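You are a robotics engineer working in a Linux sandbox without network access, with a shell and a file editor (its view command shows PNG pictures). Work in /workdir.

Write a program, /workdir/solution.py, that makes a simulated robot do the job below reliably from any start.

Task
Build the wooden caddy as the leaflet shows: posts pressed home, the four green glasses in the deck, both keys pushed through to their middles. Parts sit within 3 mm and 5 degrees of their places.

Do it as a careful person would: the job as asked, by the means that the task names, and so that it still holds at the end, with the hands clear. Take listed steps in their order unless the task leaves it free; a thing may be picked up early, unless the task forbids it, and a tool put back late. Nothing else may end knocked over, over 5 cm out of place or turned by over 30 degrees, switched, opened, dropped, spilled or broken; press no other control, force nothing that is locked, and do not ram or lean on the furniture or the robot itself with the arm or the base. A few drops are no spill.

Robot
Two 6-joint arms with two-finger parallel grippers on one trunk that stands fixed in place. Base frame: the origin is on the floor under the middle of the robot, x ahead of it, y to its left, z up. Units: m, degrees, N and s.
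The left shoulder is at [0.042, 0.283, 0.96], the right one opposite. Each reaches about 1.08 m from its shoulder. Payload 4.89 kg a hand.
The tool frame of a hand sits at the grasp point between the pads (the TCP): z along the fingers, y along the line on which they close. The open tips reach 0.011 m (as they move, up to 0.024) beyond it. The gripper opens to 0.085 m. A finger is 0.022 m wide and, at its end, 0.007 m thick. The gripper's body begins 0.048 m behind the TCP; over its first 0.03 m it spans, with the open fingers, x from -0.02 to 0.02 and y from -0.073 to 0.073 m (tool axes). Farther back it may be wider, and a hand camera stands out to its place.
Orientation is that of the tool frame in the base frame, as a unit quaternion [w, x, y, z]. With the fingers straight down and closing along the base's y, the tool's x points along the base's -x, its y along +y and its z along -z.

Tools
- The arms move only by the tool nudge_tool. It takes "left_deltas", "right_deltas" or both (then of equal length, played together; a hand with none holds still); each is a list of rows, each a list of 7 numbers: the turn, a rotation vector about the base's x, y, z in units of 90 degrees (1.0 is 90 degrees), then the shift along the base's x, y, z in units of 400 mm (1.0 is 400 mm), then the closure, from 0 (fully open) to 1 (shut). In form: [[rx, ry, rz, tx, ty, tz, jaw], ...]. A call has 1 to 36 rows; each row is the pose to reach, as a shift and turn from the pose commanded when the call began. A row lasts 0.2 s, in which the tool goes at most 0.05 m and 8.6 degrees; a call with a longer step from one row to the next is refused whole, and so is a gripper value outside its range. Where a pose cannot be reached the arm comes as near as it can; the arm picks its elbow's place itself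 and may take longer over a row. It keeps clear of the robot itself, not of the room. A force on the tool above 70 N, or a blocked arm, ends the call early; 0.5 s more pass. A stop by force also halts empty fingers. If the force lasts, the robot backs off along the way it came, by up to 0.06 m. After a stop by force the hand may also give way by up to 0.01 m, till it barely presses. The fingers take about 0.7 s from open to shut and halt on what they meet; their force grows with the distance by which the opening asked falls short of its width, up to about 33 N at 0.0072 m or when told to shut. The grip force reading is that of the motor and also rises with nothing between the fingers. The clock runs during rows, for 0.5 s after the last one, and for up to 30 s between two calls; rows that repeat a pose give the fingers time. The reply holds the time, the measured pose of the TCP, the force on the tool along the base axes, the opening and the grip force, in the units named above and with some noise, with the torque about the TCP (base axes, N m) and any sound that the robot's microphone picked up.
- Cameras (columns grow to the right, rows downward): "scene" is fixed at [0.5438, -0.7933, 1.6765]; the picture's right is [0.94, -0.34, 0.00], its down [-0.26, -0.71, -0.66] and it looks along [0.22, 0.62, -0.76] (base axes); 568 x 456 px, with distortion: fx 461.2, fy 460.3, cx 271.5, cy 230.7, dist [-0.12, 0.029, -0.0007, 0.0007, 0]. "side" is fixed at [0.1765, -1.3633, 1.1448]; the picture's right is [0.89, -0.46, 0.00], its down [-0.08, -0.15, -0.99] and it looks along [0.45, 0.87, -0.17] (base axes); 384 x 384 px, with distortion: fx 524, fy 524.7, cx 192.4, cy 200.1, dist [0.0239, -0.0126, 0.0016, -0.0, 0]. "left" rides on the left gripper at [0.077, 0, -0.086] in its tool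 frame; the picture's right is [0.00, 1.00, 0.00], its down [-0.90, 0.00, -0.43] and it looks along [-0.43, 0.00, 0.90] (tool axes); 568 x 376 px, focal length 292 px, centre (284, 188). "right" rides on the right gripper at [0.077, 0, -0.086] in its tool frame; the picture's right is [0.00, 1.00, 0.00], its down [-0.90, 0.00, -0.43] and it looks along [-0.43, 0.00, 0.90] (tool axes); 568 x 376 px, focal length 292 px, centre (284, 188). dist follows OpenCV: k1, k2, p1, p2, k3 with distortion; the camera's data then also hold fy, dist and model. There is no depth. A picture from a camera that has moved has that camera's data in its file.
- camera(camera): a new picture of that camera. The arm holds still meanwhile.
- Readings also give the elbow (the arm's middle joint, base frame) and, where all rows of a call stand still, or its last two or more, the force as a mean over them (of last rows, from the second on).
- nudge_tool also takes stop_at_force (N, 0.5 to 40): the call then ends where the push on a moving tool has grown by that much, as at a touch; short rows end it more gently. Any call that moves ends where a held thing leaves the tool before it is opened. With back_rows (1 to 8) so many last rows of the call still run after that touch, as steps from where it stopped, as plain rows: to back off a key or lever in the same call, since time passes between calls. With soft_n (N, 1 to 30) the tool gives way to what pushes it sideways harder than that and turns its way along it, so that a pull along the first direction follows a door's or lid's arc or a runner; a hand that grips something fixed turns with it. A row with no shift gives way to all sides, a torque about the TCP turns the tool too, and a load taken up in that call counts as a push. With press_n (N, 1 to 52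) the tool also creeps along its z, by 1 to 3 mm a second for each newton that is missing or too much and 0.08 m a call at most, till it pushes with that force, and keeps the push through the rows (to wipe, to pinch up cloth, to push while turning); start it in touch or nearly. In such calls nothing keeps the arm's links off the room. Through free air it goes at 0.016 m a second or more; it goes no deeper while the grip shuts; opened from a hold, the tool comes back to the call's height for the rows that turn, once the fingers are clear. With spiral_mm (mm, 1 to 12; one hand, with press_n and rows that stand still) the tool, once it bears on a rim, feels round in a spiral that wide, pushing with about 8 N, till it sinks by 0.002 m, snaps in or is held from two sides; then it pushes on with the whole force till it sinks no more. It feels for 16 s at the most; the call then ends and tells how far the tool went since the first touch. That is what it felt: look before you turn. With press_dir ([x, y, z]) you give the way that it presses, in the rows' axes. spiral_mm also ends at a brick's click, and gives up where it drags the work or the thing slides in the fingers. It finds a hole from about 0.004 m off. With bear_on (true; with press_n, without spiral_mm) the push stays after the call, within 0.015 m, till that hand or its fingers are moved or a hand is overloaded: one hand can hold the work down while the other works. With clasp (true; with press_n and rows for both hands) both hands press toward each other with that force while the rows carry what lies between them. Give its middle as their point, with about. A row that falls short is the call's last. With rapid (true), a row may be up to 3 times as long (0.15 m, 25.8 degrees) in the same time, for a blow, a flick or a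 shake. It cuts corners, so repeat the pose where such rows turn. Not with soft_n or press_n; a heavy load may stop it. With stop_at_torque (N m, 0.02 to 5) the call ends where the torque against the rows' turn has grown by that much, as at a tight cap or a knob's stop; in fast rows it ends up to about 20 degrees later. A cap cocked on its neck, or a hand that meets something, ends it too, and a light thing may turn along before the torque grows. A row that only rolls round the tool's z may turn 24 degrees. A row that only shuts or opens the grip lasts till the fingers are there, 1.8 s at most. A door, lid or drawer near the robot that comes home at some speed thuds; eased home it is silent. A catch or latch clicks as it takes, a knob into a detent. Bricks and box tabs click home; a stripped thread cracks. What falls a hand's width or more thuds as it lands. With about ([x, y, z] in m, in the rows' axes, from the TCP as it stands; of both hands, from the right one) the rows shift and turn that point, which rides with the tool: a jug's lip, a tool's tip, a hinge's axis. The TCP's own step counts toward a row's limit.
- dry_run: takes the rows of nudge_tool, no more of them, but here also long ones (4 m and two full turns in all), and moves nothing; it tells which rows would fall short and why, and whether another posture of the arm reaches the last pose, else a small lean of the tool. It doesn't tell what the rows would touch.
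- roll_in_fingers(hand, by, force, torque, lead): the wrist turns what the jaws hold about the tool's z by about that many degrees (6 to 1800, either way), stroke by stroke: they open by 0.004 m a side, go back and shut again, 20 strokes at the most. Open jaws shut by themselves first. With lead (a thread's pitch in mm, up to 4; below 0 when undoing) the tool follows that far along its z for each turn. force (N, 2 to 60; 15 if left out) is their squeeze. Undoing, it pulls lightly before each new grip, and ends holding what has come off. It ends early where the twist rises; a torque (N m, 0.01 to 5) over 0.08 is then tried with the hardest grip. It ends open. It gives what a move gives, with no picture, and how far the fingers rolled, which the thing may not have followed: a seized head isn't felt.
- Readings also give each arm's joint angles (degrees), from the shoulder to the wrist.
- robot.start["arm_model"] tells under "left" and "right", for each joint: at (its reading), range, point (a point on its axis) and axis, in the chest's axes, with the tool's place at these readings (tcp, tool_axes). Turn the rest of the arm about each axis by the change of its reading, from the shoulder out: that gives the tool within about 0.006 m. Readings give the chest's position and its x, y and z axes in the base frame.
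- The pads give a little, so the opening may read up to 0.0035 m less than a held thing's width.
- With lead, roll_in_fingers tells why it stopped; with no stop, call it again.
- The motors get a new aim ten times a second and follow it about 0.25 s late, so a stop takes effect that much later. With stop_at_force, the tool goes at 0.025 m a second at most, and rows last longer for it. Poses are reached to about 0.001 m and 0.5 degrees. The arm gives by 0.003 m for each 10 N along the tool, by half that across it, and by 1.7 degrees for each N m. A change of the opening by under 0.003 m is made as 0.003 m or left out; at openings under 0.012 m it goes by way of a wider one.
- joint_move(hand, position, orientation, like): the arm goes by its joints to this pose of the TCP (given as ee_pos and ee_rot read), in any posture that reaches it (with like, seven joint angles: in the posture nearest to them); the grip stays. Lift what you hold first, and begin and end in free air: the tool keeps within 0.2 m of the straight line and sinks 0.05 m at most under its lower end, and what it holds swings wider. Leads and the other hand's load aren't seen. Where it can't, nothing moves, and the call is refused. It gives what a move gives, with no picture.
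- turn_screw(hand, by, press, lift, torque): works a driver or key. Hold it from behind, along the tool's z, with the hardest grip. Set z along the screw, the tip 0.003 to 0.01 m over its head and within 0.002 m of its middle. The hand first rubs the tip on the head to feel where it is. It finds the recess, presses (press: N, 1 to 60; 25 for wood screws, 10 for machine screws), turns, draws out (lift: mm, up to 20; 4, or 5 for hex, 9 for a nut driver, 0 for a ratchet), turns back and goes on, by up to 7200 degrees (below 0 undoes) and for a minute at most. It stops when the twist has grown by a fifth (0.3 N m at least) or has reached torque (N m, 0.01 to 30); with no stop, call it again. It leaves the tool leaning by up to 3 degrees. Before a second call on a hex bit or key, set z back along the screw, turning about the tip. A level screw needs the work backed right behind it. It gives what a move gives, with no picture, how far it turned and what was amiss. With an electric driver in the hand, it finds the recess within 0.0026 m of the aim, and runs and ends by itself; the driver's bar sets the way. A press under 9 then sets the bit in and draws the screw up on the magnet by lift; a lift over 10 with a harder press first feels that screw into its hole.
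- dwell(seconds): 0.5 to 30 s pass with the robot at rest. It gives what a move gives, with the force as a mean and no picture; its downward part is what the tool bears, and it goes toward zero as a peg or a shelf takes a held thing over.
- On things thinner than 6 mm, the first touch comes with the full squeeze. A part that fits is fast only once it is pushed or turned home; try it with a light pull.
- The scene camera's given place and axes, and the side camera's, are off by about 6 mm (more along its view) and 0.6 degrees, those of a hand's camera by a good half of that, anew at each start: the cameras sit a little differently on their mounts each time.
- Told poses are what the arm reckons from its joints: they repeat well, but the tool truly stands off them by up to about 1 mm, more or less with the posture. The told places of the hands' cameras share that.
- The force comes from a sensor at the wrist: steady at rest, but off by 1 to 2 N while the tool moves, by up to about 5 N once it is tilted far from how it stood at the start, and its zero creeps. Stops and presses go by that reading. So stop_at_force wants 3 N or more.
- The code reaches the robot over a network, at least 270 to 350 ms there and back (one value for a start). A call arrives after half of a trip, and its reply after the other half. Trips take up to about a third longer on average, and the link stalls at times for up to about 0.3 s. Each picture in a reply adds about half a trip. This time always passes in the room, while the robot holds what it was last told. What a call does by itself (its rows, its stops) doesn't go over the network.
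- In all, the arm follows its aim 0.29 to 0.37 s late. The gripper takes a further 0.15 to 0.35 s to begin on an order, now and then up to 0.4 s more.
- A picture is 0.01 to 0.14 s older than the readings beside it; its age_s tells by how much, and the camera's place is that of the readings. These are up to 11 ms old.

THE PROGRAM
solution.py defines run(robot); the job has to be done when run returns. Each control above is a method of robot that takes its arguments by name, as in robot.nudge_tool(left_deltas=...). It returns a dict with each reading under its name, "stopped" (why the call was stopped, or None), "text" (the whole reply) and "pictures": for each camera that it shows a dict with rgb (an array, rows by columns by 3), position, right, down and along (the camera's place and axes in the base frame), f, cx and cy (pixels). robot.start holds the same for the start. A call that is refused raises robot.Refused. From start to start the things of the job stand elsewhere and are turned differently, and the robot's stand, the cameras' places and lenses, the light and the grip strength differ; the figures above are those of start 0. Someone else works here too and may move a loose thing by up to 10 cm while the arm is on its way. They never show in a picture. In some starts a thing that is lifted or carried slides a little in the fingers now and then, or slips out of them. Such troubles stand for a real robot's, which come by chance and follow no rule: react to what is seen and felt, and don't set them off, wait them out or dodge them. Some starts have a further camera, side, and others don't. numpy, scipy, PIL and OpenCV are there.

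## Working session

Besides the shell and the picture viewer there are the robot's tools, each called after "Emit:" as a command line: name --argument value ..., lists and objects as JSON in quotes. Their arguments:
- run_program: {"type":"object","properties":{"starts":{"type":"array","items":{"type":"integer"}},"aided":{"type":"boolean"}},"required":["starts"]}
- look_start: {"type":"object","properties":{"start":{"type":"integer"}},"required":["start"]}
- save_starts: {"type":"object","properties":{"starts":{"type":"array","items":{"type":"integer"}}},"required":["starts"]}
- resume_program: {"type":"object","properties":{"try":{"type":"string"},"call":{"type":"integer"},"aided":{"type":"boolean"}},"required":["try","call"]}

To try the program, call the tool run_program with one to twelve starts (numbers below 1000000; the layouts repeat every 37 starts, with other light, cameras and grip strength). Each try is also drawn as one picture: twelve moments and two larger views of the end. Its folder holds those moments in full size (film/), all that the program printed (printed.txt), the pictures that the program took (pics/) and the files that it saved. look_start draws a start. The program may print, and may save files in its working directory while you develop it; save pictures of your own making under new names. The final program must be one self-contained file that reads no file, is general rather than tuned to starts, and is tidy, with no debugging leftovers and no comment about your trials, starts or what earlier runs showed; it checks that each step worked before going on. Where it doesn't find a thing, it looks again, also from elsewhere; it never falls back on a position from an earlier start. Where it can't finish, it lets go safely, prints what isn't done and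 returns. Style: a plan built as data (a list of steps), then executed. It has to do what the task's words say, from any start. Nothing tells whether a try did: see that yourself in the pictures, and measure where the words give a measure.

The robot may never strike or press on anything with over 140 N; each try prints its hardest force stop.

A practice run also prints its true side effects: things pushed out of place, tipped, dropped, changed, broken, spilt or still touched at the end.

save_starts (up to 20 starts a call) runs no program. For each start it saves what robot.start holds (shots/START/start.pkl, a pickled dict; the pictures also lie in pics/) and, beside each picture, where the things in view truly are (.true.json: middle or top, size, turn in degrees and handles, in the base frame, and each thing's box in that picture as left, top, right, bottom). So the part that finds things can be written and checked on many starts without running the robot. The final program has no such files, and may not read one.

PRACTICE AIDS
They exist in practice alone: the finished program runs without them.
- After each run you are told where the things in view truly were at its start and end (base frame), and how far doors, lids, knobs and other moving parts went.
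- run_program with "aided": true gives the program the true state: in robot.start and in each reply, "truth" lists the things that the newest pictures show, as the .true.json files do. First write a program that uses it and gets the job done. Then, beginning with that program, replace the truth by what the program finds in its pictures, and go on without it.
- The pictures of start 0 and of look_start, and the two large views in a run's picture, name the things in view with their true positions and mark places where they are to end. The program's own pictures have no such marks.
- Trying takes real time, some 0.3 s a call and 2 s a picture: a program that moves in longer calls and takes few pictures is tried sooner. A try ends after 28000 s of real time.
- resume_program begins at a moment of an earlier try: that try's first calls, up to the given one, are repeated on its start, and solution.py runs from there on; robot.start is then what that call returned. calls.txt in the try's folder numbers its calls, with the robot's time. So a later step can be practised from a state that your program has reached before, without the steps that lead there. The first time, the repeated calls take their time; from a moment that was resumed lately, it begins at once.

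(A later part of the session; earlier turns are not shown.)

```bash
cd /workdir && cat src/p6_job.py
```

```text
# ------------------------------------------------------------------ the work

class Job:
    """The actions that the plan's steps name. Each may be repeated after a Trouble."""

    def __init__(self, robot):
        self.room, self.caddy = Room(), Caddy()
        self.room.parts = [self.caddy.base, *(Part(place.kind.shape) for place in PLACES)]
        self.arms = left, right = Arm(robot, "left", self.room), Arm(robot, "right", self.room)
        left.other, right.other = right, left
        self.scout = Scout(self.room, self.caddy, self.arms)
        self.snapped = set()  # the places whose posts were heard to snap home
        self.source = None  # the kind of part that was last lifted off the table, and its pose there

    # --- picking up and putting down

    def find(self, place):
        """Makes sure that the base, and a part for the place, are known."""
        def lacking():
            shapes = [BASE] if place in self.caddy.fitted else [BASE, place.kind.shape]
            return [shape.name for shape in shapes if not self.room.loose(shape)]

        if self.room.wary or lacking():
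            self.scout.search()
        strays = [part for part in self.room.missing(place.kind.shape) if part.last_seen is not None]
        if strays and self.room.loose(BASE) and place not in self.caddy.fitted:  # it may have got into its place
            self.caddy.add(place, strays[0], place.seats[0])
            with contextlib.suppress(Trouble):
                self.confirm(place)
        if lacking():
            raise Trouble(f"the {lacking()[0]} is not to be found")

    def doubt_all(self):
        """Has the caddy and all loose parts looked for anew."""
        if self.room.loose(BASE):
            self.caddy.lose()
        for part in self.room.known(but=[self.room.board]):
            part.lose()

    def grip_for(self, place, parts):
        return best_grip(self.arms, parts, place.kind, self.caddy.base.pose @ place.seats, self.caddy.retreat(place))

    def fetch(self, place):
        """Takes hold of a part for the place, if need be of one stuck on its way in. Returns the arm."""
        parts = self.room.loose(place.kind.shape)
        stuck = [part for part in parts if self.caddy.engages(place, part)]
        grip = self.grip_for(place, stuck or parts) or self.move_clear(place, parts)
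        self.take(grip)
        if not stuck:
            self.lift(grip.arm, place.kind)
        return grip.arm

    def lift(self, arm, kind):
        self.source = kind, arm.load.pose
        arm.line(LIFT @ arm.aim, 0.008)

    def move_clear(self, place, parts):
        """Moves one of the parts to a spot where it can be gripped for its place. Returns that grip."""
        for part in parts:
            for spot in [] if self.caddy.engages(place, part) else free_spots(self.room, part)[:8]:
                grip = best_grip(self.arms, [part], place.kind, spot @ place.kind.symmetries, LIFT[:3, 3])
                if grip:
                    pose, part.pose = part.pose, grip.target
                    onward, part.pose = self.grip_for(place, [part]), pose
                    if onward:
                        self.take(grip)
                        self.lift(grip.arm, place.kind)
                        self.put_down(grip.arm, grip.target)
                        return onward
        self.room.grace = min(self.room.grace + 3 * MM, 9 * MM)
        self.doubt_all()
        raise Trouble(f"no hand can get a grip on the {place.kind.shape.name}")

    def take(self, grip):
        """Looks at the part from close by and shuts the fingers on it."""
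        arm, part, grasp, gap = grip.arm, grip.part, grip.grasp, grip.opening
        arm.tried.append(part.pose @ grasp)
        arm.other.park()
        arm.open(FULL_GAP if arm.has_room(part.pose @ grasp @ APPROACH, FULL_GAP) else gap)
        arm.go(part.pose @ grasp @ APPROACH)
        picture = arm.look()
        before = part.pose
        fit(part, [picture], freedom((0.3, 0.3, 0.05 / part.shape.half[0]), (1.5, 1.5, 0.4)))
        note("pick", arm.side, part.shape.name, likeness(part, [picture]), step_between(before, part.pose), part.pose @ grasp, gap)
        if likeness(part, [picture]) < (POSSIBLE if part.shape in (GLASS, KEY) else SURE):
            part.lose()
            raise Trouble(f"the {part.shape.name} is not where it was")
        goal = part.pose @ grasp
        arm.set_gap(gap)
        arm.line(goal @ shift(-0.045 * Z), 0.008)
        blocked = arm.line(goal, 0.004, rest=1, stop_at_force=8)["stopped"]
        if not blocked:
            arm.set_gap(0)
        note("gap", arm.gap, blocked)
        if blocked or not arm.holds(part.shape):
            arm.set_gap(gap)
            arm.line(goal @ APPROACH, 0.008)
            part.lose()
            raise Trouble(f"the fingers did not get round the {part.shape.name}")
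        arm.load, arm.grip = part, inverse(grasp)

    def put_down(self, arm, pose):
        part, goal = arm.load, pose @ inverse(arm.grip)
        arm.other.park()
        arm.go(LIFT @ goal)
        arm.line(shift(-3 * MM * Z) @ goal, 0.003, rest=1, stop_at_force=6)
        part.pose = pose
        self.release(arm)

    @staticmethod
    def release(arm):
        arm.load = None
        arm.set_gap(min(arm.gap + LET_GO, FULL_GAP))
        arm.line(arm.aim @ APPROACH, 0.008)
        if arm.has_room(arm.aim, FULL_GAP):
            arm.open()

    # --- measuring

    def watch(self, arm, place):
        """A picture of the place from the arm's own side."""
        distance, azimuth, dip = place.kind.sight
        focus = self.caddy.before(place, place.kind.focus * MM) @ self.caddy.base.pose @ place.seats[0]
        arm.open()
        return arm.view(focus[:3, 3], distance * MM, heading(-arm.sign * azimuth, -dip))

    def measure(self, arm, pictures):
        """Finds how the load lies in the fingers and where the caddy stands, as this arm reckons."""
        part, base, tool = arm.load, self.caddy.base, pictures[0].tool
        stand, results, before = base.pose, [], arm.grip
        wobble = 2 if part.shape is GLASS else 0.4
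        for scale in 0.4, 1, 3:
            part.pose, base.pose = tool @ arm.grip, stand
            self.caddy.settle()
            slip = freedom((wobble, 3 * scale, wobble), (2.5 * scale, 0.5, 2.5 * scale), tool)
            bodies = [Body([part], slip, apply(tool, 0.012 * Z)), self.caddy.body(max(scale, 1))]
            for body in bodies:
                climb(body, pictures, [reach for reach in (12, 4, 2, 1, 0) if reach <= 4 * scale])
            adjust(bodies, pictures)
            values = np.array([likeness(thing, pictures, stands_out=False) for thing in (part, base)])
            results.append((values.sum() - 0.01 * scale, values, part.pose, base.pose))
        _, values, part.pose, base.pose = max(results, key=lambda result: result[0])
        note("measure", [r[1] for r in results], step_between(before, inverse(pictures[0].tool) @ part.pose), step_between(stand, base.pose))
        self.caddy.settle()
        if values[1] < LIKELY:
            self.caddy.lose()
            raise Trouble("the caddy is not where it was")
        if values[0] < POSSIBLE:
            raise Trouble(f"the {part.shape.name} lies askew in the fingers")
        arm.grip = inverse(pictures[0].tool) @ part.pose

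    def gauge(self, place, part, guesses, pictures):
        """Fits the part together with the caddy, which may be rocked. Leaves the part as it would
        lie in the caddy at rest, and returns its likeness."""
        base, stand = self.caddy.base, self.caddy.base.pose
        around = self.caddy.body(rock=1.5, but=part)
        climb(around, pictures)
        self.caddy.settle()
        results = []
        for guess in guesses:
            part.pose = guess
            body = Body([part], freedom(1.5, 1 + 2.5 * np.abs(place.kind.way), stand))
            climb(body, pictures)
            adjust([body, around], pictures)
            value = likeness(part, pictures, stands_out=False) - 0.05 * bool(results)
            results.append((value, inverse(base.pose) @ part.pose))
        note("gauge", [r[0] for r in results], "caddy", step_between(stand, base.pose))
        value, relative = max(results, key=lambda result: result[0])
        slide = step_between(stand, base.pose) * [0, 0, 1, 1, 1, 0]
        base.pose = nudged(stand, slide) if norm(slide * np.repeat([BASE.half[0], 1], 3)) > 2 * MM else stand
        self.caddy.settle()
        part.pose = base.pose @ relative
        return value

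    def confirm(self, place, glance=False):
        """Checks by sight that the fitted part sits in its place; else it counts as loose again.
        With glance, the hands first look from where they are."""
        part, kind = self.caddy.fitted[place], place.kind
        guesses = [self.caddy.before(place, distance * MM) @ part.pose for distance in np.linspace(0, kind.travel, 5)]
        for stay in (True, False) if glance else (False,):
            pictures = [arm.look() if stay else self.watch(arm, place) for arm in self.arms]
            seen = self.gauge(place, part, guesses, pictures) > LIKELY
            error = step_between(self.caddy.base.pose @ part.seat, part.pose)
            note("confirm", error)
            true = norm(error[3:]) < 3 * MM and np.degrees(norm(error[:3])) < 4
            if seen and true and abs(self.caddy.shortfall(place, part)) < kind.leeway * MM:
                self.caddy.settle()
                return
        self.caddy.remove(place)
        if not seen:
            part.lose()
            if likeness(self.caddy.base, pictures) < SURE:
                self.caddy.lose()
        raise Trouble(f"the {part.shape.name} does not sit in its place")

    # --- fitting

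    def listen(self, place, reply):
        if "snap" in reply["text"]:
            self.snapped.add(place)

    def lower(self, arm, place, levels, wiggle):
        """Lets the load down to its seat, wiggling it at first and past the ledges. A board that catches
        at one end tilts and jams before much force is felt, so the torque is checked after each stage."""
        free = arm.torque
        for level in levels:
            distance = self.caddy.shortfall(place, arm.load) - max(level - STAGE, -3) * MM
            speed, radius = (0.15 * MM, wiggle) if level in (levels[0], *place.kind.ledges) else (2 * MM, 0)
            reply = arm.line(shift(-distance * Z) @ arm.aim, speed, rest=2, wiggle=radius, stop_at_force=8)
            self.listen(place, reply)
            note("stage", level, (arm.torque - free) @ self.caddy.base.pose[:3, 1], bool(reply["stopped"]))
            if reply["stopped"] or abs((arm.torque - free) @ self.caddy.base.pose[:3, 1]) > 0.16:
                break
        note("slid", self.caddy.shortfall(place, arm.load) / MM, arm.force)
        return self.caddy.shortfall(place, arm.load) < 3.5 * MM

    def thread(self, arm, place):
        """Wiggles the key into its hole and on to its middle. The caddy gives way before a force
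        can be felt, so each stage is checked by sight."""
        key = arm.load
        for remaining, speed, wiggle in ((place.kind.travel - 7) * MM, 0.3 * MM, MM), (3 * MM, MM, 0.5 * MM):
            distance = self.caddy.shortfall(place, key) - remaining
            if distance > 0:
                arm.line(self.caddy.before(place, -distance) @ arm.aim, speed, wiggle=wiggle, stop_at_force=12)
            held = key.pose
            self.gauge(place, key, [held], [arm.look(), arm.other.look()])
            short, key.pose = self.caddy.shortfall(place, key), held
            note("thread", short / MM, self.caddy.shortfall(place, key) / MM, arm.force)
            if short > remaining + 3 * MM:
                return False
        short -= MM  # with its rear end hidden in the fingers, a key seems less far in than it is
        arm.line(self.caddy.before(place, -short) @ arm.aim, 0.5 * MM, stop_at_force=12)
        return True

    def insert(self, arm, place, seat):
        """Lines the load up with its seat by sight and slides it in."""
        def tool(distance):
            return self.caddy.before(place, distance) @ self.caddy.base.pose @ seat @ inverse(arm.grip)

        part, mouth, is_key = arm.load, place.kind.travel * MM, place.kind is KEYS
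        begun = self.caddy.engages(place, part)
        if not begun:
            arm.go(tool(mouth + HOVER))
        with arm.backing_out(self.caddy.way(place), tool(mouth + HOVER)):
            with arm.reserving(passage(tool(0), self.caddy.retreat(place), 3)):
                beside = self.watch(arm.other, place)
            if not (begun and is_key):
                self.measure(arm, [arm.look(), beside])
            elif self.thread(arm, place):
                return
            for wiggle in 1, 1.5, 1, 1.5, 1, 2:
                if room_along(arm, passage(tool(0), self.caddy.retreat(place)), part) < -MM:
                    note("cannot follow")
                    break
                levels = self.caddy.stages(place, part)
                arm.line(tool((levels[0] + 12) * MM), 0.004)
                arm.line(tool((levels[0] + 6) * MM), 0.003)
                self.measure(arm, [arm.look(), arm.other.look()])
                arm.line(tool((levels[0] + 2) * MM), 0.002, rest=2)
                note("entry", step_between(arm.pose, tool((levels[0] + 2) * MM)))
                if self.thread(arm, place) if is_key else self.lower(arm, place, levels, wiggle * MM):
                    return
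            raise Trouble(f"the {part.shape.name} does not go in")

    # --- actions

    def survey(self, _):
        self.scout.survey()

    def fit(self, place):
        """Sees to it that a part sits in the place."""
        self.find(place)
        empty = place not in self.caddy.fitted
        if empty:
            self.snapped.discard(place)
            arm = self.fetch(place)
            part, seat = arm.load, best_seat(arm, self.caddy, place)
            try:
                self.insert(arm, place, seat)
            except Slip as slip:
                if norm((part.last_seen - apply(self.caddy.base.pose, seat[:3, 3]))[:2]) > 0.025:
                    raise
                print(f"{slip} at its place")
            self.release(arm)
            self.caddy.add(place, part, seat)
        self.confirm(place, glance=empty)

    def press(self, place):
        """Presses the post down with shut finger tips, harder until it is heard to snap home."""
        self.find(place)
        if place not in self.caddy.fitted:
            self.fit(place)
        if place in self.snapped:
            return
        top = apply(self.caddy.fitted[place].pose, POST.half * X)
        leans = cone(-Z, (0.1, 0.2, 0.3))
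        poses = pointing(leans, top + 0.015 * Z) @ shift(-tip_reach(0) * Z)
        for arm in sorted(self.arms, key=lambda arm: norm(arm.foot - top)):
            arm.other.park()
            arm.set_gap(0)
            costs = 5 * norm(leans + Z)[:, None] + strain(arm, poses) + 0.2 * norm(poses[..., :3, 1] - arm.aim[:3, 1])
            if arm.take_best(poses, costs, 0.008):
                break
        else:
            raise Trouble("no hand can get above the post")
        self.listen(place, arm.line(shift(-0.02 * Z) @ arm.aim, 0.002, rest=1, stop_at_force=4))
        touches = apply(arm.pose, tip_reach(0) * Z)[2] > top[2] - 3.5 * MM
        note("touch", (apply(arm.pose, tip_reach(0) * Z) - top) / MM, arm.force)
        for force in 25, 40, 52:
            if touches and place not in self.snapped:
                self.listen(place, arm.play([arm.aim] * 8, press_n=force, press_dir=[0, 0, -1]))
                note("press", force, arm.force)
        arm.line(LIFT @ arm.aim, 0.008)
        if place not in self.snapped:
            self.fit(place)
            if not touches:
                raise Trouble("the post was not under the fingers")

    def clear(self, _):
        for arm in self.arms:
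            arm.park()

    def carry_out(self, step):
        """Tries the step until it has worked; False if it cannot be done."""
        for arm in self.arms:
            arm.tried = []
        for _ in range(ATTEMPTS):
            checkpoint(self, step.name)
            try:
                for arm in self.arms:
                    if arm.load:
                        self.scout.search()
                        self.put_down(arm, resting_place(arm, *self.source))
                step.action(self, step.place)
                return True
            except Trouble as trouble:
                print(f"{step.name}: {trouble}")
                self.room.wary = True
                if isinstance(trouble, Bump):
                    self.doubt_all()
        return False


# ------------------------------------------------------------------ the plan

@dataclass
class Step:
    name: str
    action: object
    place: Place = None


ATTEMPTS = 8
RIGHT_POST, LEFT_POST = (Place(POSTS, along, 83.5, UPRIGHT) for along in POST_PLACES)
RIGHT_KEY, LEFT_KEY = (Place(KEYS, along, 150.6, turn(Z, -90)) for along in POST_PLACES)
HOLES = [Place(GLASSES, along, 42.5, UPRIGHT) for along in GLASS_PLACES[::-1]]
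DECK_PLACE, HANDLE_PLACE = Place(DECKS, 0, 40.5, np.eye(4)), Place(HANDLES, 0, 138.5, np.eye(4))
PLACES = [RIGHT_POST, LEFT_POST, DECK_PLACE, *HOLES, HANDLE_PLACE, LEFT_KEY, RIGHT_KEY]

PLAN = [
    Step("find the parts", Job.survey),
    Step("stand the right post in the base", Job.fit, RIGHT_POST),
    Step("press the right post home", Job.press, RIGHT_POST),
    Step("stand the left post in the base", Job.fit, LEFT_POST),
    Step("press the left post home", Job.press, LEFT_POST),
    Step("lower the deck over the posts", Job.fit, DECK_PLACE),
    *[Step(f"put glass {number} in the deck", Job.fit, hole) for number, hole in enumerate(HOLES, 1)],
    Step("lay the handle on the posts", Job.fit, HANDLE_PLACE),
    Step("push the left key through", Job.fit, LEFT_KEY),
    Step("push the right key through", Job.fit, RIGHT_KEY),
    Step("check the left key again", Job.fit, LEFT_KEY),
    Step("take the hands away", Job.clear),
]


def run(robot):
    job = Job(robot)
    for index, step in enumerate(PLAN):
        if not job.carry_out(step):
            job.carry_out(PLAN[-1])
            print("Not done:", "; ".join(left.name for left in PLAN[index:]))
            return
    print("The caddy is built.")
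```

```bash
cd /workdir && cat src/p1_geometry.py src/p2_arm.py
```

```text
"""Builds the wooden glass caddy: posts, deck, glasses, handle, keys.

The parts are found by matching their known shapes to the hand cameras' pictures. Each step of
PLAN picks a part, measures how it lies in the fingers, fits it and checks the result by sight.
"""
import contextlib
import copy
import itertools
from dataclasses import dataclass
from functools import cached_property

import cv2
import numpy as np
from scipy.spatial.transform import Rotation

MM = 0.001
X, Y, Z = np.eye(3)


class Trouble(Exception):
    """An attempt did not work; the step may be tried anew."""


class Slip(Trouble):
    """A part has left the fingers."""


class Bump(Trouble):
    """An arm has met something where there should have been free air."""


# ------------------------------------------------------------------ poses (4 x 4 matrices)

def frame(axes=np.eye(3), origin=np.zeros(3)):
    axes, origin = np.asarray(axes, float), np.asarray(origin, float)
    pose = np.zeros(np.broadcast_shapes(axes.shape[:-2], origin.shape[:-1]) + (4, 4))
    pose[..., :3, :3], pose[..., :3, 3], pose[..., 3, 3] = axes, origin, 1
    return pose


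def shift(vector):
    return frame(origin=vector)


def matrix(rotvec):
    return Rotation.from_rotvec(rotvec).as_matrix()


def rotvec(axes):
    return Rotation.from_matrix(axes).as_rotvec()


def turn(axis, degrees):
    return frame(matrix(np.multiply.outer(np.radians(degrees), axis)))


def inverse(pose):
    back = np.swapaxes(pose[..., :3, :3], -1, -2)
    return frame(back, -(back @ pose[..., :3, 3:])[..., 0])


def rotate(pose, vectors):
    return vectors @ np.swapaxes(pose[..., :3, :3], -1, -2)


def apply(pose, points):
    origin = pose[..., :3, 3]
    return rotate(pose, points) + (origin if np.ndim(points) == 1 else origin[..., None, :])


def norm(vectors):
    return np.sqrt(np.einsum("...i,...i", vectors, vectors))


def unit(vectors):
    return vectors / np.maximum(norm(vectors), 1e-12)[..., None]


def nudged(pose, step):
    """The pose turned about its own origin by step[:3] and shifted by step[3:] (base axes)."""
    return frame(matrix(step[..., :3]) @ pose[..., :3, :3], pose[..., :3, 3] + step[..., 3:])


def step_between(start, end):
    spin = rotvec(end[..., :3, :3] @ np.swapaxes(start[..., :3, :3], -1, -2))
    return np.concatenate([spin, end[..., :3, 3] - start[..., :3, 3]], -1)


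def heading(azimuth, elevation=0.0):
    azimuth, elevation = np.broadcast_arrays(np.radians(azimuth), np.radians(elevation))
    flat = np.cos(elevation)
    return np.stack([flat * np.cos(azimuth), flat * np.sin(azimuth), np.sin(elevation)], -1)


def azimuth_of(vector):
    return np.degrees(np.arctan2(vector[..., 1], vector[..., 0]))


def cone(direction, sizes):
    """The direction, and rings of directions that are shifted sideways from it by these sizes."""
    return unit(np.vstack([direction, *(direction + size * heading(np.arange(0, 360, 45)) for size in sizes)]))


def grid(*axes):
    """All combinations of the given values, one column for each axis."""
    return np.stack(np.meshgrid(*axes, indexing="ij"), -1).reshape(-1, len(axes)).astype(float)


# ------------------------------------------------------------------ shapes
# A shape's x runs along its length, y across its width and z through its thickness. Its
# stances are the ways it can rest on a floor: a pose, and the height of its clearest edges.

UPRIGHT = turn(Y, -90)


def box(x, y, z):
    """Middle and half size of a box given by its ranges in mm."""
    ranges = np.array([x, y, z], float) * MM
    return np.array([ranges.mean(1), np.abs(ranges[:, 1] - ranges[:, 0]) / 2])


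def box_points(solid, spacing):
    middle, half = solid
    cells = grid(*[np.linspace(-1, 1, int(np.ceil(2 * h / spacing)) + 1) for h in half])
    return middle + half * cells[np.abs(cells).max(1) == 1]


def box_distance(solid, points):
    outside = np.abs(points - solid[0]) - solid[1]
    return norm(np.maximum(outside, 0)) + np.minimum(outside.max(-1), 0)


def box_blocks(solid, eye, points):
    """Which of the sight lines from the eye to the points pass through the box."""
    rays = points - eye
    rays = np.where(np.abs(rays) < 1e-9, 1e-9, rays)
    first, second = (solid[0] - solid[1] - eye) / rays, (solid[0] + solid[1] - eye) / rays
    enter, leave = np.minimum(first, second).max(-1), np.maximum(first, second).min(-1)
    return (enter < leave) & (enter < 1) & (leave > 0)


def balls_block(middles, radii, eyes, points):
    """Which of the sight lines from each eye to the points pass through one of the balls."""
    rays, centres = points - eyes[..., None, :], middles - eyes[..., None, :]
    abreast = unit(rays) @ np.swapaxes(centres, -1, -2)
    along = np.clip(abreast, 0, norm(rays)[..., None])
    return (along * (2 * abreast - along) > (norm(centres) ** 2 - radii ** 2)[..., None, :]).any(-1)


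def loft(sections, middle=(0, 0, 0)):
    """Edges (start, end, two normals, way into the wood) of a bar with sections (x, half y, half z)."""
    corners = [(1, 1), (-1, 1), (-1, -1), (1, -1)]
    rings = (np.array([[(x, w * a, t * b) for a, b in corners] for x, w, t in sections]) + middle) * MM
    rise = np.diff(rings, axis=0)
    faces = np.stack([unit(rise[:, k, :1] * out - (rise[:, k] @ out)[:, None] * X)
                      for k, out in enumerate([Z, -Y, -Z, Y])], 1)
    edges = []
    for k in range(4):
        before = -X
        for i, normal in enumerate([*faces[:, k], X]):
            if norm(normal) < 0.5:
                continue
            if normal @ before < 0.99:
                edges.append((rings[i, k], rings[i, (k + 1) % 4], before, normal))
            if i < len(faces) and norm(faces[i, k - 1]) > 0.5 and rise[i, k, 0] > 0:
                edges.append((rings[i, k], rings[i + 1, k], normal, faces[i, k - 1]))
            before = normal
    for i, k in itertools.product(range(len(rise)), range(4)):
        if rise[i, k, 0] == 0:
            edges.append((rings[i, k], rings[i + 1, k], faces[i, 1], corners[k][1] * Z))
    return [(*edge, -unit(edge[2] + edge[3])) for edge in edges]


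def opening(middle, first, second, normal, sides=4):
    """Edges of a hole's rim with the half axes first and second: square, or round with many sides."""
    angles = (np.arange(sides + 1) + 0.5) * 2 * np.pi / sides
    ring = (np.outer(np.cos(angles), first) + np.outer(np.sin(angles), second)) / np.cos(np.pi / sides)
    return [((a + middle) * MM, (b + middle) * MM, normal, normal, unit(a + b)) for a, b in zip(ring, ring[1:])]


class Wooden:
    """A shape with sharp edges, sampled for matching, and boxes that stand for its bulk."""

    def __init__(self, name, colour, width, edges, solids, spacing):
        self.name, self.colour, self.width, self.edges, self.solids = name, colour, width, edges, solids
        samples = []
        for start, end, *ways in edges:
            length = norm(end - start)
            count = int(np.ceil(min(length / spacing, np.sqrt(8 * length / spacing))))
            for along in (np.arange(count) + 0.75) / (count + 0.5):
                samples.append([start + along * (end - start), unit(end - start), *ways])
        self.points, self.tangents, *self.normals, self.inward = np.swapaxes(samples, 0, 1)
        self.skin = np.vstack([box_points(solid, 12 * MM) for solid in solids])
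        self.half = np.abs(self.skin).max(0)
        self.stances = [(shift(solids[0][1] * Z), 2 * solids[0][1][2])]

    def outline(self, eye):
        """Points and tangents of the edges that face the eye, and the way inward from each (own axes)."""
        sight = unit(eye - self.points)
        one, other = ((sight * normal).sum(-1) for normal in self.normals)
        least = np.minimum(one, other)
        clear = (np.maximum(one, other) > 0.1) & ((least < 0) | (least > 0.2))
        return self.points[clear], self.tangents[clear], self.inward[clear]

    def distance(self, points):
        return np.min([box_distance(solid, points) for solid in self.solids], 0)


class Glass:
    """A tapered shot glass with its mouth toward +x."""
    name, colour, width, solids = "glass", "green", 46 * MM, []
    HALF, MOUTH, FOOT, WALL = 32 * MM, 23 * MM, 18.7 * MM, 1.6 * MM
    TAPER = np.degrees(np.arctan((MOUTH - FOOT) / (2 * HALF)))

    def __init__(self):
        self.half = np.array([self.HALF, self.MOUTH, self.MOUTH])
        self.skin = np.vstack([x * X + self.radius(x) * self.spokes(np.arange(0, 360, 30))
                               for x in np.linspace(-1, 1, 5) * self.HALF])
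        self.stances = [(shift(self.HALF * Z) @ UPRIGHT, 2 * self.HALF),
                        (shift(self.radius(0) * Z) @ turn(Y, -self.TAPER), self.radius(0))]

    @staticmethod
    def spokes(degrees):
        return np.roll(heading(degrees), 1, axis=-1)

    def radius(self, x):
        return (self.MOUTH + self.FOOT) / 2 + (self.MOUTH - self.FOOT) / 2 * np.clip(x / self.HALF, -1, 1)

    def outline(self, eye):
        """The rim, the foot and the two flanks, in the same form as a wooden shape's edges."""
        spokes = self.spokes(np.arange(0, 360, 10))
        rings = [(self.HALF, self.MOUTH), (self.HALF, self.MOUTH - self.WALL), (-self.HALF, self.FOOT)]
        lines = [(x * X + radius * spokes, np.cross(X, spokes), -2 * (np.sign(x) * X + spokes)) for x, radius in rings]
        cosine = (self.radius(0) + eye[0] * np.tan(np.radians(self.TAPER))) / max(norm(eye[1:]), 1e-6)
        for side in (1, -1) if abs(cosine) < 0.9 else ():
            spoke = self.spokes(azimuth_of(eye[1:]) + side * np.degrees(np.arccos(cosine)))
            points = np.linspace(self.FOOT * spoke - self.HALF * X, self.MOUTH * spoke + self.HALF * X, 30)
            lines.append(np.broadcast_arrays(points, unit(points[1] - points[0]), -spoke))
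        return np.concatenate(lines, 1)

    def distance(self, points):
        along = points[..., 0]
        outside = np.stack([np.abs(along) - self.HALF, norm(points[..., 1:]) - self.radius(along)], -1)
        return norm(np.maximum(outside, 0)) + np.minimum(outside.max(-1), 0)


def plank(name, width, thickness, holes, feet=0):
    """A board of the caddy's length with holes (x, half length, half width, sides), in mm."""
    w, t = width / 2, thickness / 2
    edges = loft([(-163, w, t - feet / 2), (163, w, t - feet / 2)], feet / 2 * Z)
    for (x, a, b, sides), up in itertools.product(holes, (Z, -Z)):
        edges += opening(x * X + t * up, a * X, b * Y, up, sides)
    return Wooden(name, "wood", width * MM, edges, [box((-163, 163), (-w, w), (-t, t))], 3.5 * MM)


def assembly(name, members):
    """One shape made of several wooden ones, each given with its pose, square to the first."""
    edges = [(apply(pose, start), apply(pose, end), *rotate(pose, np.array(ways)))
             for shape, pose in members for start, end, *ways in shape.edges]
    solids = [np.array([apply(pose, middle), np.abs(rotate(pose, half))])
              for shape, pose in members for middle, half in shape.solids]
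    return Wooden(name, "wood", members[0][0].width, edges, solids, 5 * MM)


def work_board():
    """The grey board with the three strips on which deck, handle and keys are laid out."""
    solids = [box((-330, 330), (-170, 170), (-4.5, 4.5)), box((195, 315), (-124, -96), (4.5, 14.5)),
              box((107, 117), (14, 146), (4.5, 14.5)), box((-117, -107), (14, 146), (4.5, 14.5))]
    edges = []
    for middle, (length, w, t) in np.array(solids) / MM:
        edges += loft([(-length, w, t), (length, w, t)], middle)
    return Wooden("board", "grey", 340 * MM, edges, [*solids, box((-330, 330), (-170, 170), (-14.5, 4.5))], 6 * MM)


POST_PLACES = (-136, 136)
GLASS_PLACES = (-87, -29, 29, 87)
BOARD = work_board()
BASE = plank("base", 80, 20, [(x, 9.3, 12.3, 4) for x in POST_PLACES], feet=2)
DECK = plank("deck", 58, 8, [(x, 9.6, 15.6, 4) for x in POST_PLACES] + [(x, 22.4, 22.4, 24) for x in GLASS_PLACES])
HANDLE = plank("handle", 30, 12, [(x, 9.6, 9.6, 4) for x in POST_PLACES])
POST = Wooden(
    "post", "wood", 30 * MM,
    loft([(-86, 11, 8), (-85, 12, 9), (-73, 12, 9), (-73, 24, 9), (-47, 24, 9), (-47, 15, 9), (49, 15, 9),
          (49, 9, 9), (84, 9, 9), (86, 7, 7)])
    + [edge for side in (Y, -Y) for edge in opening(67 * X + 9 * side, 5.3 * X, 5.3 * Z, side)],
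    [box((-86, -73), (-12, 12), (-9, 9)), box((-73, -47), (-24, 24), (-9, 9)),
     box((-47, 49), (-15, 15), (-9, 9)), box((49, 86), (-9, 9), (-9, 9))], 3 * MM)
KEY = Wooden("key", "pale", 10 * MM, loft([(-31.3, 3.6, 3.6), (-30, 5, 5), (30, 5, 5), (31.3, 3.6, 3.6)]),
             [box((-30, 30), (-5, 5), (-5, 5))], 2 * MM)
GLASS = Glass()


@dataclass(eq=False)
class Part:
    shape: object
    pose: np.ndarray = None
    seat: np.ndarray = None  # its pose on the caddy's base, once it is fitted
    last_seen: np.ndarray = None

    def lose(self):
        self.last_seen, self.pose = self.middle, None

    @property
    def middle(self):
        return self.pose[:3, 3]

    def distance(self, points):
        return self.shape.distance(apply(inverse(self.pose), points))


# ------------------------------------------------------------------ the room

TABLE_HEIGHT = 0.76


class Room:
    """What is known of the table: the board, the parts, and the space behind the board to keep out of."""
    BEHIND = [(shift([0, -0.19, -0.0045]) @ turn(X, -55), box((-700, 700), (-330, 0), (-300, 0))),  # the leaflet
              (np.eye(4), box((-150, 700), (-900, -195), (-10, 70)))]  # the carton

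    def __init__(self):
        self.board = Part(BOARD)
        self.parts = []
        self.wary = True  # whether to keep above any place where a missing part might be
        self.grace = 0.0  # how far the space to keep out of is set back, to get at a part that lies against it

    @property
    def table(self):
        return TABLE_HEIGHT if self.board.pose is None else self.board.middle[2] - 4.5 * MM

    def known(self, but=()):
        return [part for part in [self.board, *self.parts] if part.pose is not None and part not in but]

    def loose(self, shape):
        return [part for part in self.known() if part.shape is shape and part.seat is None]

    def missing(self, shape=None):
        return [part for part in self.parts if part.pose is None and part.seat is None and shape in (None, part.shape)]

    def forget(self):
        for part in self.known():
            part.pose = None

    def clearance(self, points, radii=0.0, ignore=(), enough=0.05):
        """For each set of balls (points and radii), its least distance to anything, up to enough."""
        radii = np.broadcast_to(radii, points.shape[:-1])
        free = np.minimum(points[..., 2] - radii - self.table, enough)
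        if self.board.pose is None:
            return (points[..., 2] - radii - self.table - 0.2).min(-1)
        unseen = [0.19 if part.seat is not None else 0.07 for part in self.parts if part.pose is None]
        if unseen and self.wary:
            free = np.minimum(free, points[..., 2] - radii - self.table - max(unseen))
< truncated lines 354-434 >
...     self.offset = (joints[6] - joints[0]) @ across
        self.read(robot.start)
        self.aim, self.opening = self.pose, FULL_GAP
        self.rest = shift([0.37, self.sign * 0.49, 1.1]) @ DOWN
        shot = robot.start["pictures"][side]
        camera = frame(np.transpose([shot["right"], shot["down"], shot["along"]]), shot["position"])
        self.mount = self.told_mount = inverse(self.pose) @ camera
        self.grey = np.zeros(2)

    def read(self, reply):
        quaternion = np.roll(reply[f"{self.side}_ee_rot"], -1)
        self.pose = frame(Rotation.from_quat(quaternion).as_matrix(), reply[f"{self.side}_ee_pos"])
        self.force, self.torque = (np.array(reply[f"{self.side}_{name}"]) for name in ("ft_force", "wrist_torque"))
        self.gap = reply[f"{self.side}_finger_gap"]

    # --- kinematics and clearance

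    def solve(self, poses):
        """Joint angles (degrees) and the chain of joint places for tool poses, with the elbow up."""
        tool_x, tool_z = poses[..., :3, 0], poses[..., :3, 2]
        knuckle = poses[..., :3, 3] - self.hand * tool_z
        spoke = knuckle - self.foot
        pan = azimuth_of(spoke) - np.degrees(np.arcsin(np.clip(self.offset / norm(spoke[..., :2]), -1, 1)))
        ahead, across = heading(pan), heading(pan + 90)
        link = unit(np.cross(tool_z, across))
        wrist = knuckle - self.wrist * link
        out, up = ((wrist - self.foot) * ahead).sum(-1), wrist[..., 2] - self.foot[2]
        cosine = (out ** 2 + up ** 2 - self.upper ** 2 - self.fore ** 2) / (2 * self.upper * self.fore)
        bend = np.arccos(np.clip(cosine, -1, 1)) - 5 * np.maximum(cosine - 1, 0)  # below 0 beyond its reach
        lift = np.arctan2(out, up) - np.arctan2(self.fore * np.sin(bend), self.upper + self.fore * np.cos(bend))
        pitch = lift + bend + np.arctan2(link[..., 2], (link * ahead).sum(-1))
        swing = np.arccos(np.clip(-self.sign * (tool_z * across).sum(-1), -1, 1))
        roll = self.sign * np.arctan2((np.cross(link, tool_x) * tool_z).sum(-1), -(link * tool_x).sum(-1))
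        angles = np.stack([-self.sign * pan, *np.degrees([lift, bend, pitch, swing, roll])], -1)
        elbow = self.foot + self.upper * heading(pan, 90 - np.degrees(lift))
        return angles, (knuckle, wrist, wrist - self.offset * across, elbow)

    def slack(self, poses):
        """Degrees left to the nearest joint limit or singular posture; negative if out of reach."""
        angles = self.solve(poses)[0]
        return np.minimum(angles - [-100, -60, 20, 20, 22, -168], [100, 105, 150, 235, 158, 168] - angles).min(-1)

    def balls(self, poses, hand=HAND_BALLS):
        """Middles and radii of balls that cover the hand, the wrist and the forearm."""
        knuckle, wrist, fore, elbow = self.solve(poses)[1]
        links = [(knuckle, wrist, (0.5, 1.1), 0.05), (wrist, fore, (0.5, 1.1), 0.052),
                 (fore, elbow, np.linspace(0.14, 1, 7), 0.06)]
        middles = np.stack([a + share * (b - a) for a, b, shares, _ in links for share in shares], -2)
        radii = [radius for _, _, shares, radius in links for _ in shares]
        return np.concatenate([apply(poses, hand[:, :3]), middles], -2), np.concatenate([hand[:, 3], radii])

    def bulk(self, poses, gap):
        return self.balls(poses, np.vstack([finger_balls(gap), HAND_BALLS]))

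    @contextlib.contextmanager
    def reserving(self, poses):
        """Keeps the other arm out of the way to these poses."""
        self.reserved = poses, FULL_GAP
        try:
            yield
        finally:
            self.reserved = None

    def space(self):
        """Balls that cover the arm where it is, or along the way that is reserved for it."""
        middles, radii = self.bulk(*(self.reserved or (self.aim[None], self.gap)))
        return middles.reshape(-1, 3), np.tile(radii, len(middles))

    def distance_to_other(self, poses):
        middles, radii = self.bulk(poses, self.gap)
        others, other_radii = self.other.space()
        return (norm(middles[..., None, :] - others) - radii[:, None] - other_radii).min((-1, -2))

    def clearance(self, poses, gap, ignore=(), enough=0.05):
        """Least distance from the room to the fingers or, less a spare, to the rest of the arm."""
        ignore = [*ignore, self.load]
        fingers = np.vstack([box_points(solid, 0.8 * solid[1][0]) for solid in finger_solids(gap)])
        links, (middles, radii) = link_balls(gap), self.balls(poses)
        sets = (apply(poses, fingers), 0), (apply(poses, links[:, :3]), links[:, 3]), (middles, radii + 3 * MM)
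        return np.min([self.room.clearance(*balls, ignore, enough) for balls in sets], 0)

    def travel_clearance(self, poses):
        free = np.minimum(self.clearance(poses, self.gap), self.distance_to_other(poses) - 0.015)
        if self.load:
            skin = apply(poses @ self.grip, self.load.shape.skin)
            free = np.minimum(free, self.room.clearance(skin, ignore=[self.load]))
            others, radii = self.other.space()
            free = np.minimum(free, (norm(skin[..., ::5, None, :] - others) - radii).min((-1, -2)))
        return free

    # --- routes

    def coordinates(self, pose):
        """Position, lean and a yaw that is unwound like the last joint, so that blends stay in range."""
        axis = np.cross(-Z, pose[:3, 2])
        lean = unit(axis) * np.arctan2(norm(axis), -pose[2, 2])
        yaw = azimuth_of(-matrix(-lean) @ pose[:3, 0])
        angles = self.solve(pose)[0]
        yaw += 360 * np.round((self.sign * (angles[5] - angles[0]) - yaw) / 360)
        return np.array([*pose[:3, 3], *lean[:2], np.radians(yaw)])

    @staticmethod
    def blend(start, end, speed):
        """Rows of poses between two coordinates; speed is in m a row."""
        change = end - start
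        rows = max(norm(change[:3]) / speed, np.degrees(norm(change[3:5]) + abs(change[5])) / 8)
        if rows < 1e-3:
            return np.empty((0, 4, 4))
        points = start + eased(int(np.ceil(1.5 * rows)))[:, None] * change
        return frame(matrix(points[:, 3:] * [1, 1, 0]) @ matrix(points[:, 3:] * Z), points[:, :3]) @ DOWN

    def detours(self, start, end):
        """Lists of corners from start to end: straight, over the top, and by way of nearer places."""
        yield [start, end]
        places = grid([0.4, 0.5, 0.6, 0.7], (start[1] + end[1]) / 2 + np.array([-0.12, 0, 0.12]))
        lowest = min(start[2], end[2])
        for height in sorted({*np.arange(lowest, 1.16, 0.035), max(start[2], end[2])}):
            first, last = (np.array([*c[:2], max(c[2], height), *c[3:]]) for c in (start, end))
            yield [start, first, last, end]
            yield [start, first, np.array([*first[:3], *last[3:]]), last, end]
            yield [start, first, np.array([*last[:3], *first[3:]]), last, end]
            for place in places:
                before, after = (np.array([*place, height, *c[3:]]) for c in (start, end))
                yield [start, first, (before + after) / 2, last, end]
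                for way_up, way_down in itertools.product(([first], []), ([last], [])):
                    yield [start, *way_up, before, after, *way_down, end]

    def route(self, goal):
        """Rows of a short, low and free way to the goal, a roomy one if there is one; or None."""
        free_here, free_there = self.travel_clearance(np.array([self.aim, goal]))
        if free_there < -2 * MM:
            return None
        steep = [(0.015, (4, 4, 0)), (0.015, (1, 1, 0))] if free_here < 0 else []  # up and away from the unknown
        for margin, widening in *steep, (0.025, (0.15, 0.15, 0.15)), (0.015, (0.1, 0.1, 0)):
            rows = self.route_within(goal, margin, np.array(widening))
            if rows is not None:
                return rows
        return None

    def route_within(self, goal, margin, widening):
        """Near its ends, the way need only widen so much for each metre along x, y and z."""
        start, end = self.coordinates(self.aim), self.coordinates(goal)
        ends = np.array([self.aim, goal])
        end_free, least_slack = self.travel_clearance(ends), min(self.slack(ends).min(), 0) - 4
        legs = {}

        def leg(a, b):
            key = a.tobytes() + b.tobytes()
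            if key not in legs:
                poses = self.blend(a, b, 0.025 if self.load else 0.04)
                good = not len(poses) or self.slack(poses).min() > least_slack
                if good and len(poses):
                    needed = end_free - 1.5 * MM + norm(widening * (poses[:, None, :3, 3] - ends[:, :3, 3]))
                    good = (self.travel_clearance(poses) >= np.minimum(needed.min(1), margin)).all()
                legs[key] = poses if good else None
            return legs[key]

        def effort(corners):
            corners = np.array(corners)
            steps, height = np.diff(corners, axis=0), (corners[1:, 2] + corners[:-1, 2]) / 2 - self.room.table
            return (np.hypot(norm(steps[:, :3]), 0.15 * norm(steps[:, 3:])) * (0.1 + height)).sum()

        for corners in sorted(self.detours(start, end), key=effort):
            if all(leg(a, b) is not None for a, b in zip(corners, corners[1:])):
                return np.concatenate([leg(a, b) for a, b in zip(corners, corners[1:])] + [goal[None]])
        return None

    # --- motion

    def play(self, poses, **options):
        """Sends rows of poses and keeps track of the commanded pose. Returns the last reply."""
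        for first in range(0, len(poses), 36):
            chunk = np.array(poses[first:first + 36])
            steps = step_between(self.aim, chunk) / np.repeat([np.pi / 2, 0.4], 3)
            rows = [[*map(float, step), float(1 - self.opening / FULL_GAP)] for step in steps]
            try:
                reply = self.robot.nudge_tool(**{f"{self.side}_deltas": rows}, **options)
            except self.robot.Refused as refusal:
                raise Trouble(f"a move was refused: {refusal}") from None
            self.read(reply)
            self.other.read(reply)
            cut_short = reply["stopped"] or "press_n" in options or "out of reach" in reply["text"]
            error = step_between(chunk[-1], self.pose)
            self.aim = self.pose if cut_short or norm(error[3:]) > 1.5 * MM else nudged(chunk[-1], 0.4 * error)
            if self.load:
                self.follow_load()
            if cut_short:
                break
        return reply

    def line(self, goal, speed, rest=0, wiggle=0.0, **options):
        """Moves straight to the goal, or in a screw line of radius wiggle, and stays for rest rows."""
        step = step_between(self.aim, goal)
        count = max(1, int(np.ceil(max(norm(step[3:]) / speed, np.degrees(norm(step[:3])) / 5))))
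        shares = np.minimum(np.arange(1, count + rest + 1) / count, 1)
        steps = shares[:, None] * step
        if wiggle:
            circle = rotate(pointing(unit(step[None, 3:]), np.zeros(3))[0, 0], heading(50 * np.arange(len(steps))))
            steps[:, 3:] += wiggle * np.sin(np.pi * shares)[:, None] * circle
        return self.play(nudged(self.aim, steps), **options)

    def go(self, goal):
        """Travels to the goal through free air."""
        rows = self.route(goal)
        if rows is None:
            raise Trouble(f"the {self.side} arm has no free way")
        self.play(rows, **self.guard)
        if norm(self.pose[:3, 3] - goal[:3, 3]) > 0.008:
            self.guard = {"stop_at_force": 20}
            reached = norm(step_between(self.pose, rows) * np.repeat([0.1, 1], 3)).argmin()
            self.line(rows[max(reached - 3, 0)], 0.005, **self.guard)
            raise Bump(f"the {self.side} arm stopped short")

    @contextlib.contextmanager
    def backing_out(self, way, outside):
        """In case of trouble, draws the load back against its way in, as far as the pose outside."""
        try:
            yield
        except Trouble:
            if self.load:
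                self.line(shift(way * ((outside - self.aim)[:3, 3] @ way)) @ self.aim, 0.004)
            raise

    def set_gap(self, opening):
        if opening != self.opening:
            self.opening = opening
            self.play([self.aim])

    def has_room(self, pose, gap):
        return self.clearance(pose[None], gap)[0] > 5 * MM

    def open(self, opening=FULL_GAP):
        """Opens the fingers; where something is in their way, it first takes the hand away."""
        if opening > self.opening and not self.has_room(self.aim, opening):
            self.park()
        self.set_gap(opening)

    def holds(self, shape):
        return 0.7 * shape.width < self.gap < shape.width + 3 * MM

    def follow_load(self):
        self.load.pose = self.pose @ self.grip
        if not self.holds(self.load.shape):
            lost, self.load = self.load, None
            lost.lose()
            raise Slip(f"the {lost.shape.name} slipped out of the fingers")

    def park(self):
        if norm(self.aim[:3, 3] - self.rest[:3, 3]) > 0.01:
            self.go(self.rest)

    # --- looking

    def take_best(self, poses, costs, margin=0.02):
        """Goes to the cheapest of the poses that is in reach and free; False if there is none."""
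        poses, costs = poses.reshape(-1, 4, 4), np.broadcast_to(costs, poses.shape[:-2]).ravel()
        usable = np.flatnonzero((self.slack(poses) > 3) & (poses[:, 2, 2] < -0.2) & np.isfinite(costs))
        usable = usable[np.argsort(costs[usable])]
        for first in range(0, len(usable), 24):
            batch = poses[usable[first:first + 24]]
            for pose in batch[self.travel_clearance(batch) > margin][:2]:
                if self.route(pose) is not None:
                    self.go(pose)
                    return True
        return False

    def view(self, target, distance, sight=-Z, yaw=None):
        """A picture of the target from as near the wished distance, sight line and yaw as can be."""
        sights, distances = cone(sight, (0.25, 0.5, 0.9)), distance * np.array([1, 1.25, 1.6])
        above_fingers = shift(-distances[:, None] * Z) @ turn(X, -5) @ inverse(self.mount)
        poses = pointing(sights, target)[:, None] @ above_fingers[:, None]
        wished = self.aim[:3, 1] if yaw is None else heading(yaw + 90)
        costs = (2 * norm(sights - sight)[:, None, None] + 2 * np.log(distances)[:, None]
                 + (0.3 if yaw is None else 1.0) * norm(poses[..., :3, 1] - wished) + 0.5 * poses[..., 2, 2])
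        hidden = balls_block(*self.other.bulk(self.other.aim, self.other.gap), (poses @ self.mount)[..., :3, 3],
                             target + 0.03 * np.vstack([np.eye(3), -np.eye(3)]))
        if not self.take_best(poses, costs + 3 * hidden.mean(-1)):
            raise Trouble(f"the {self.side} camera cannot get a view")
        return self.look()

    def look(self):
        return Picture(self, self.robot.camera(camera=self.side)["pictures"][self.side])
```

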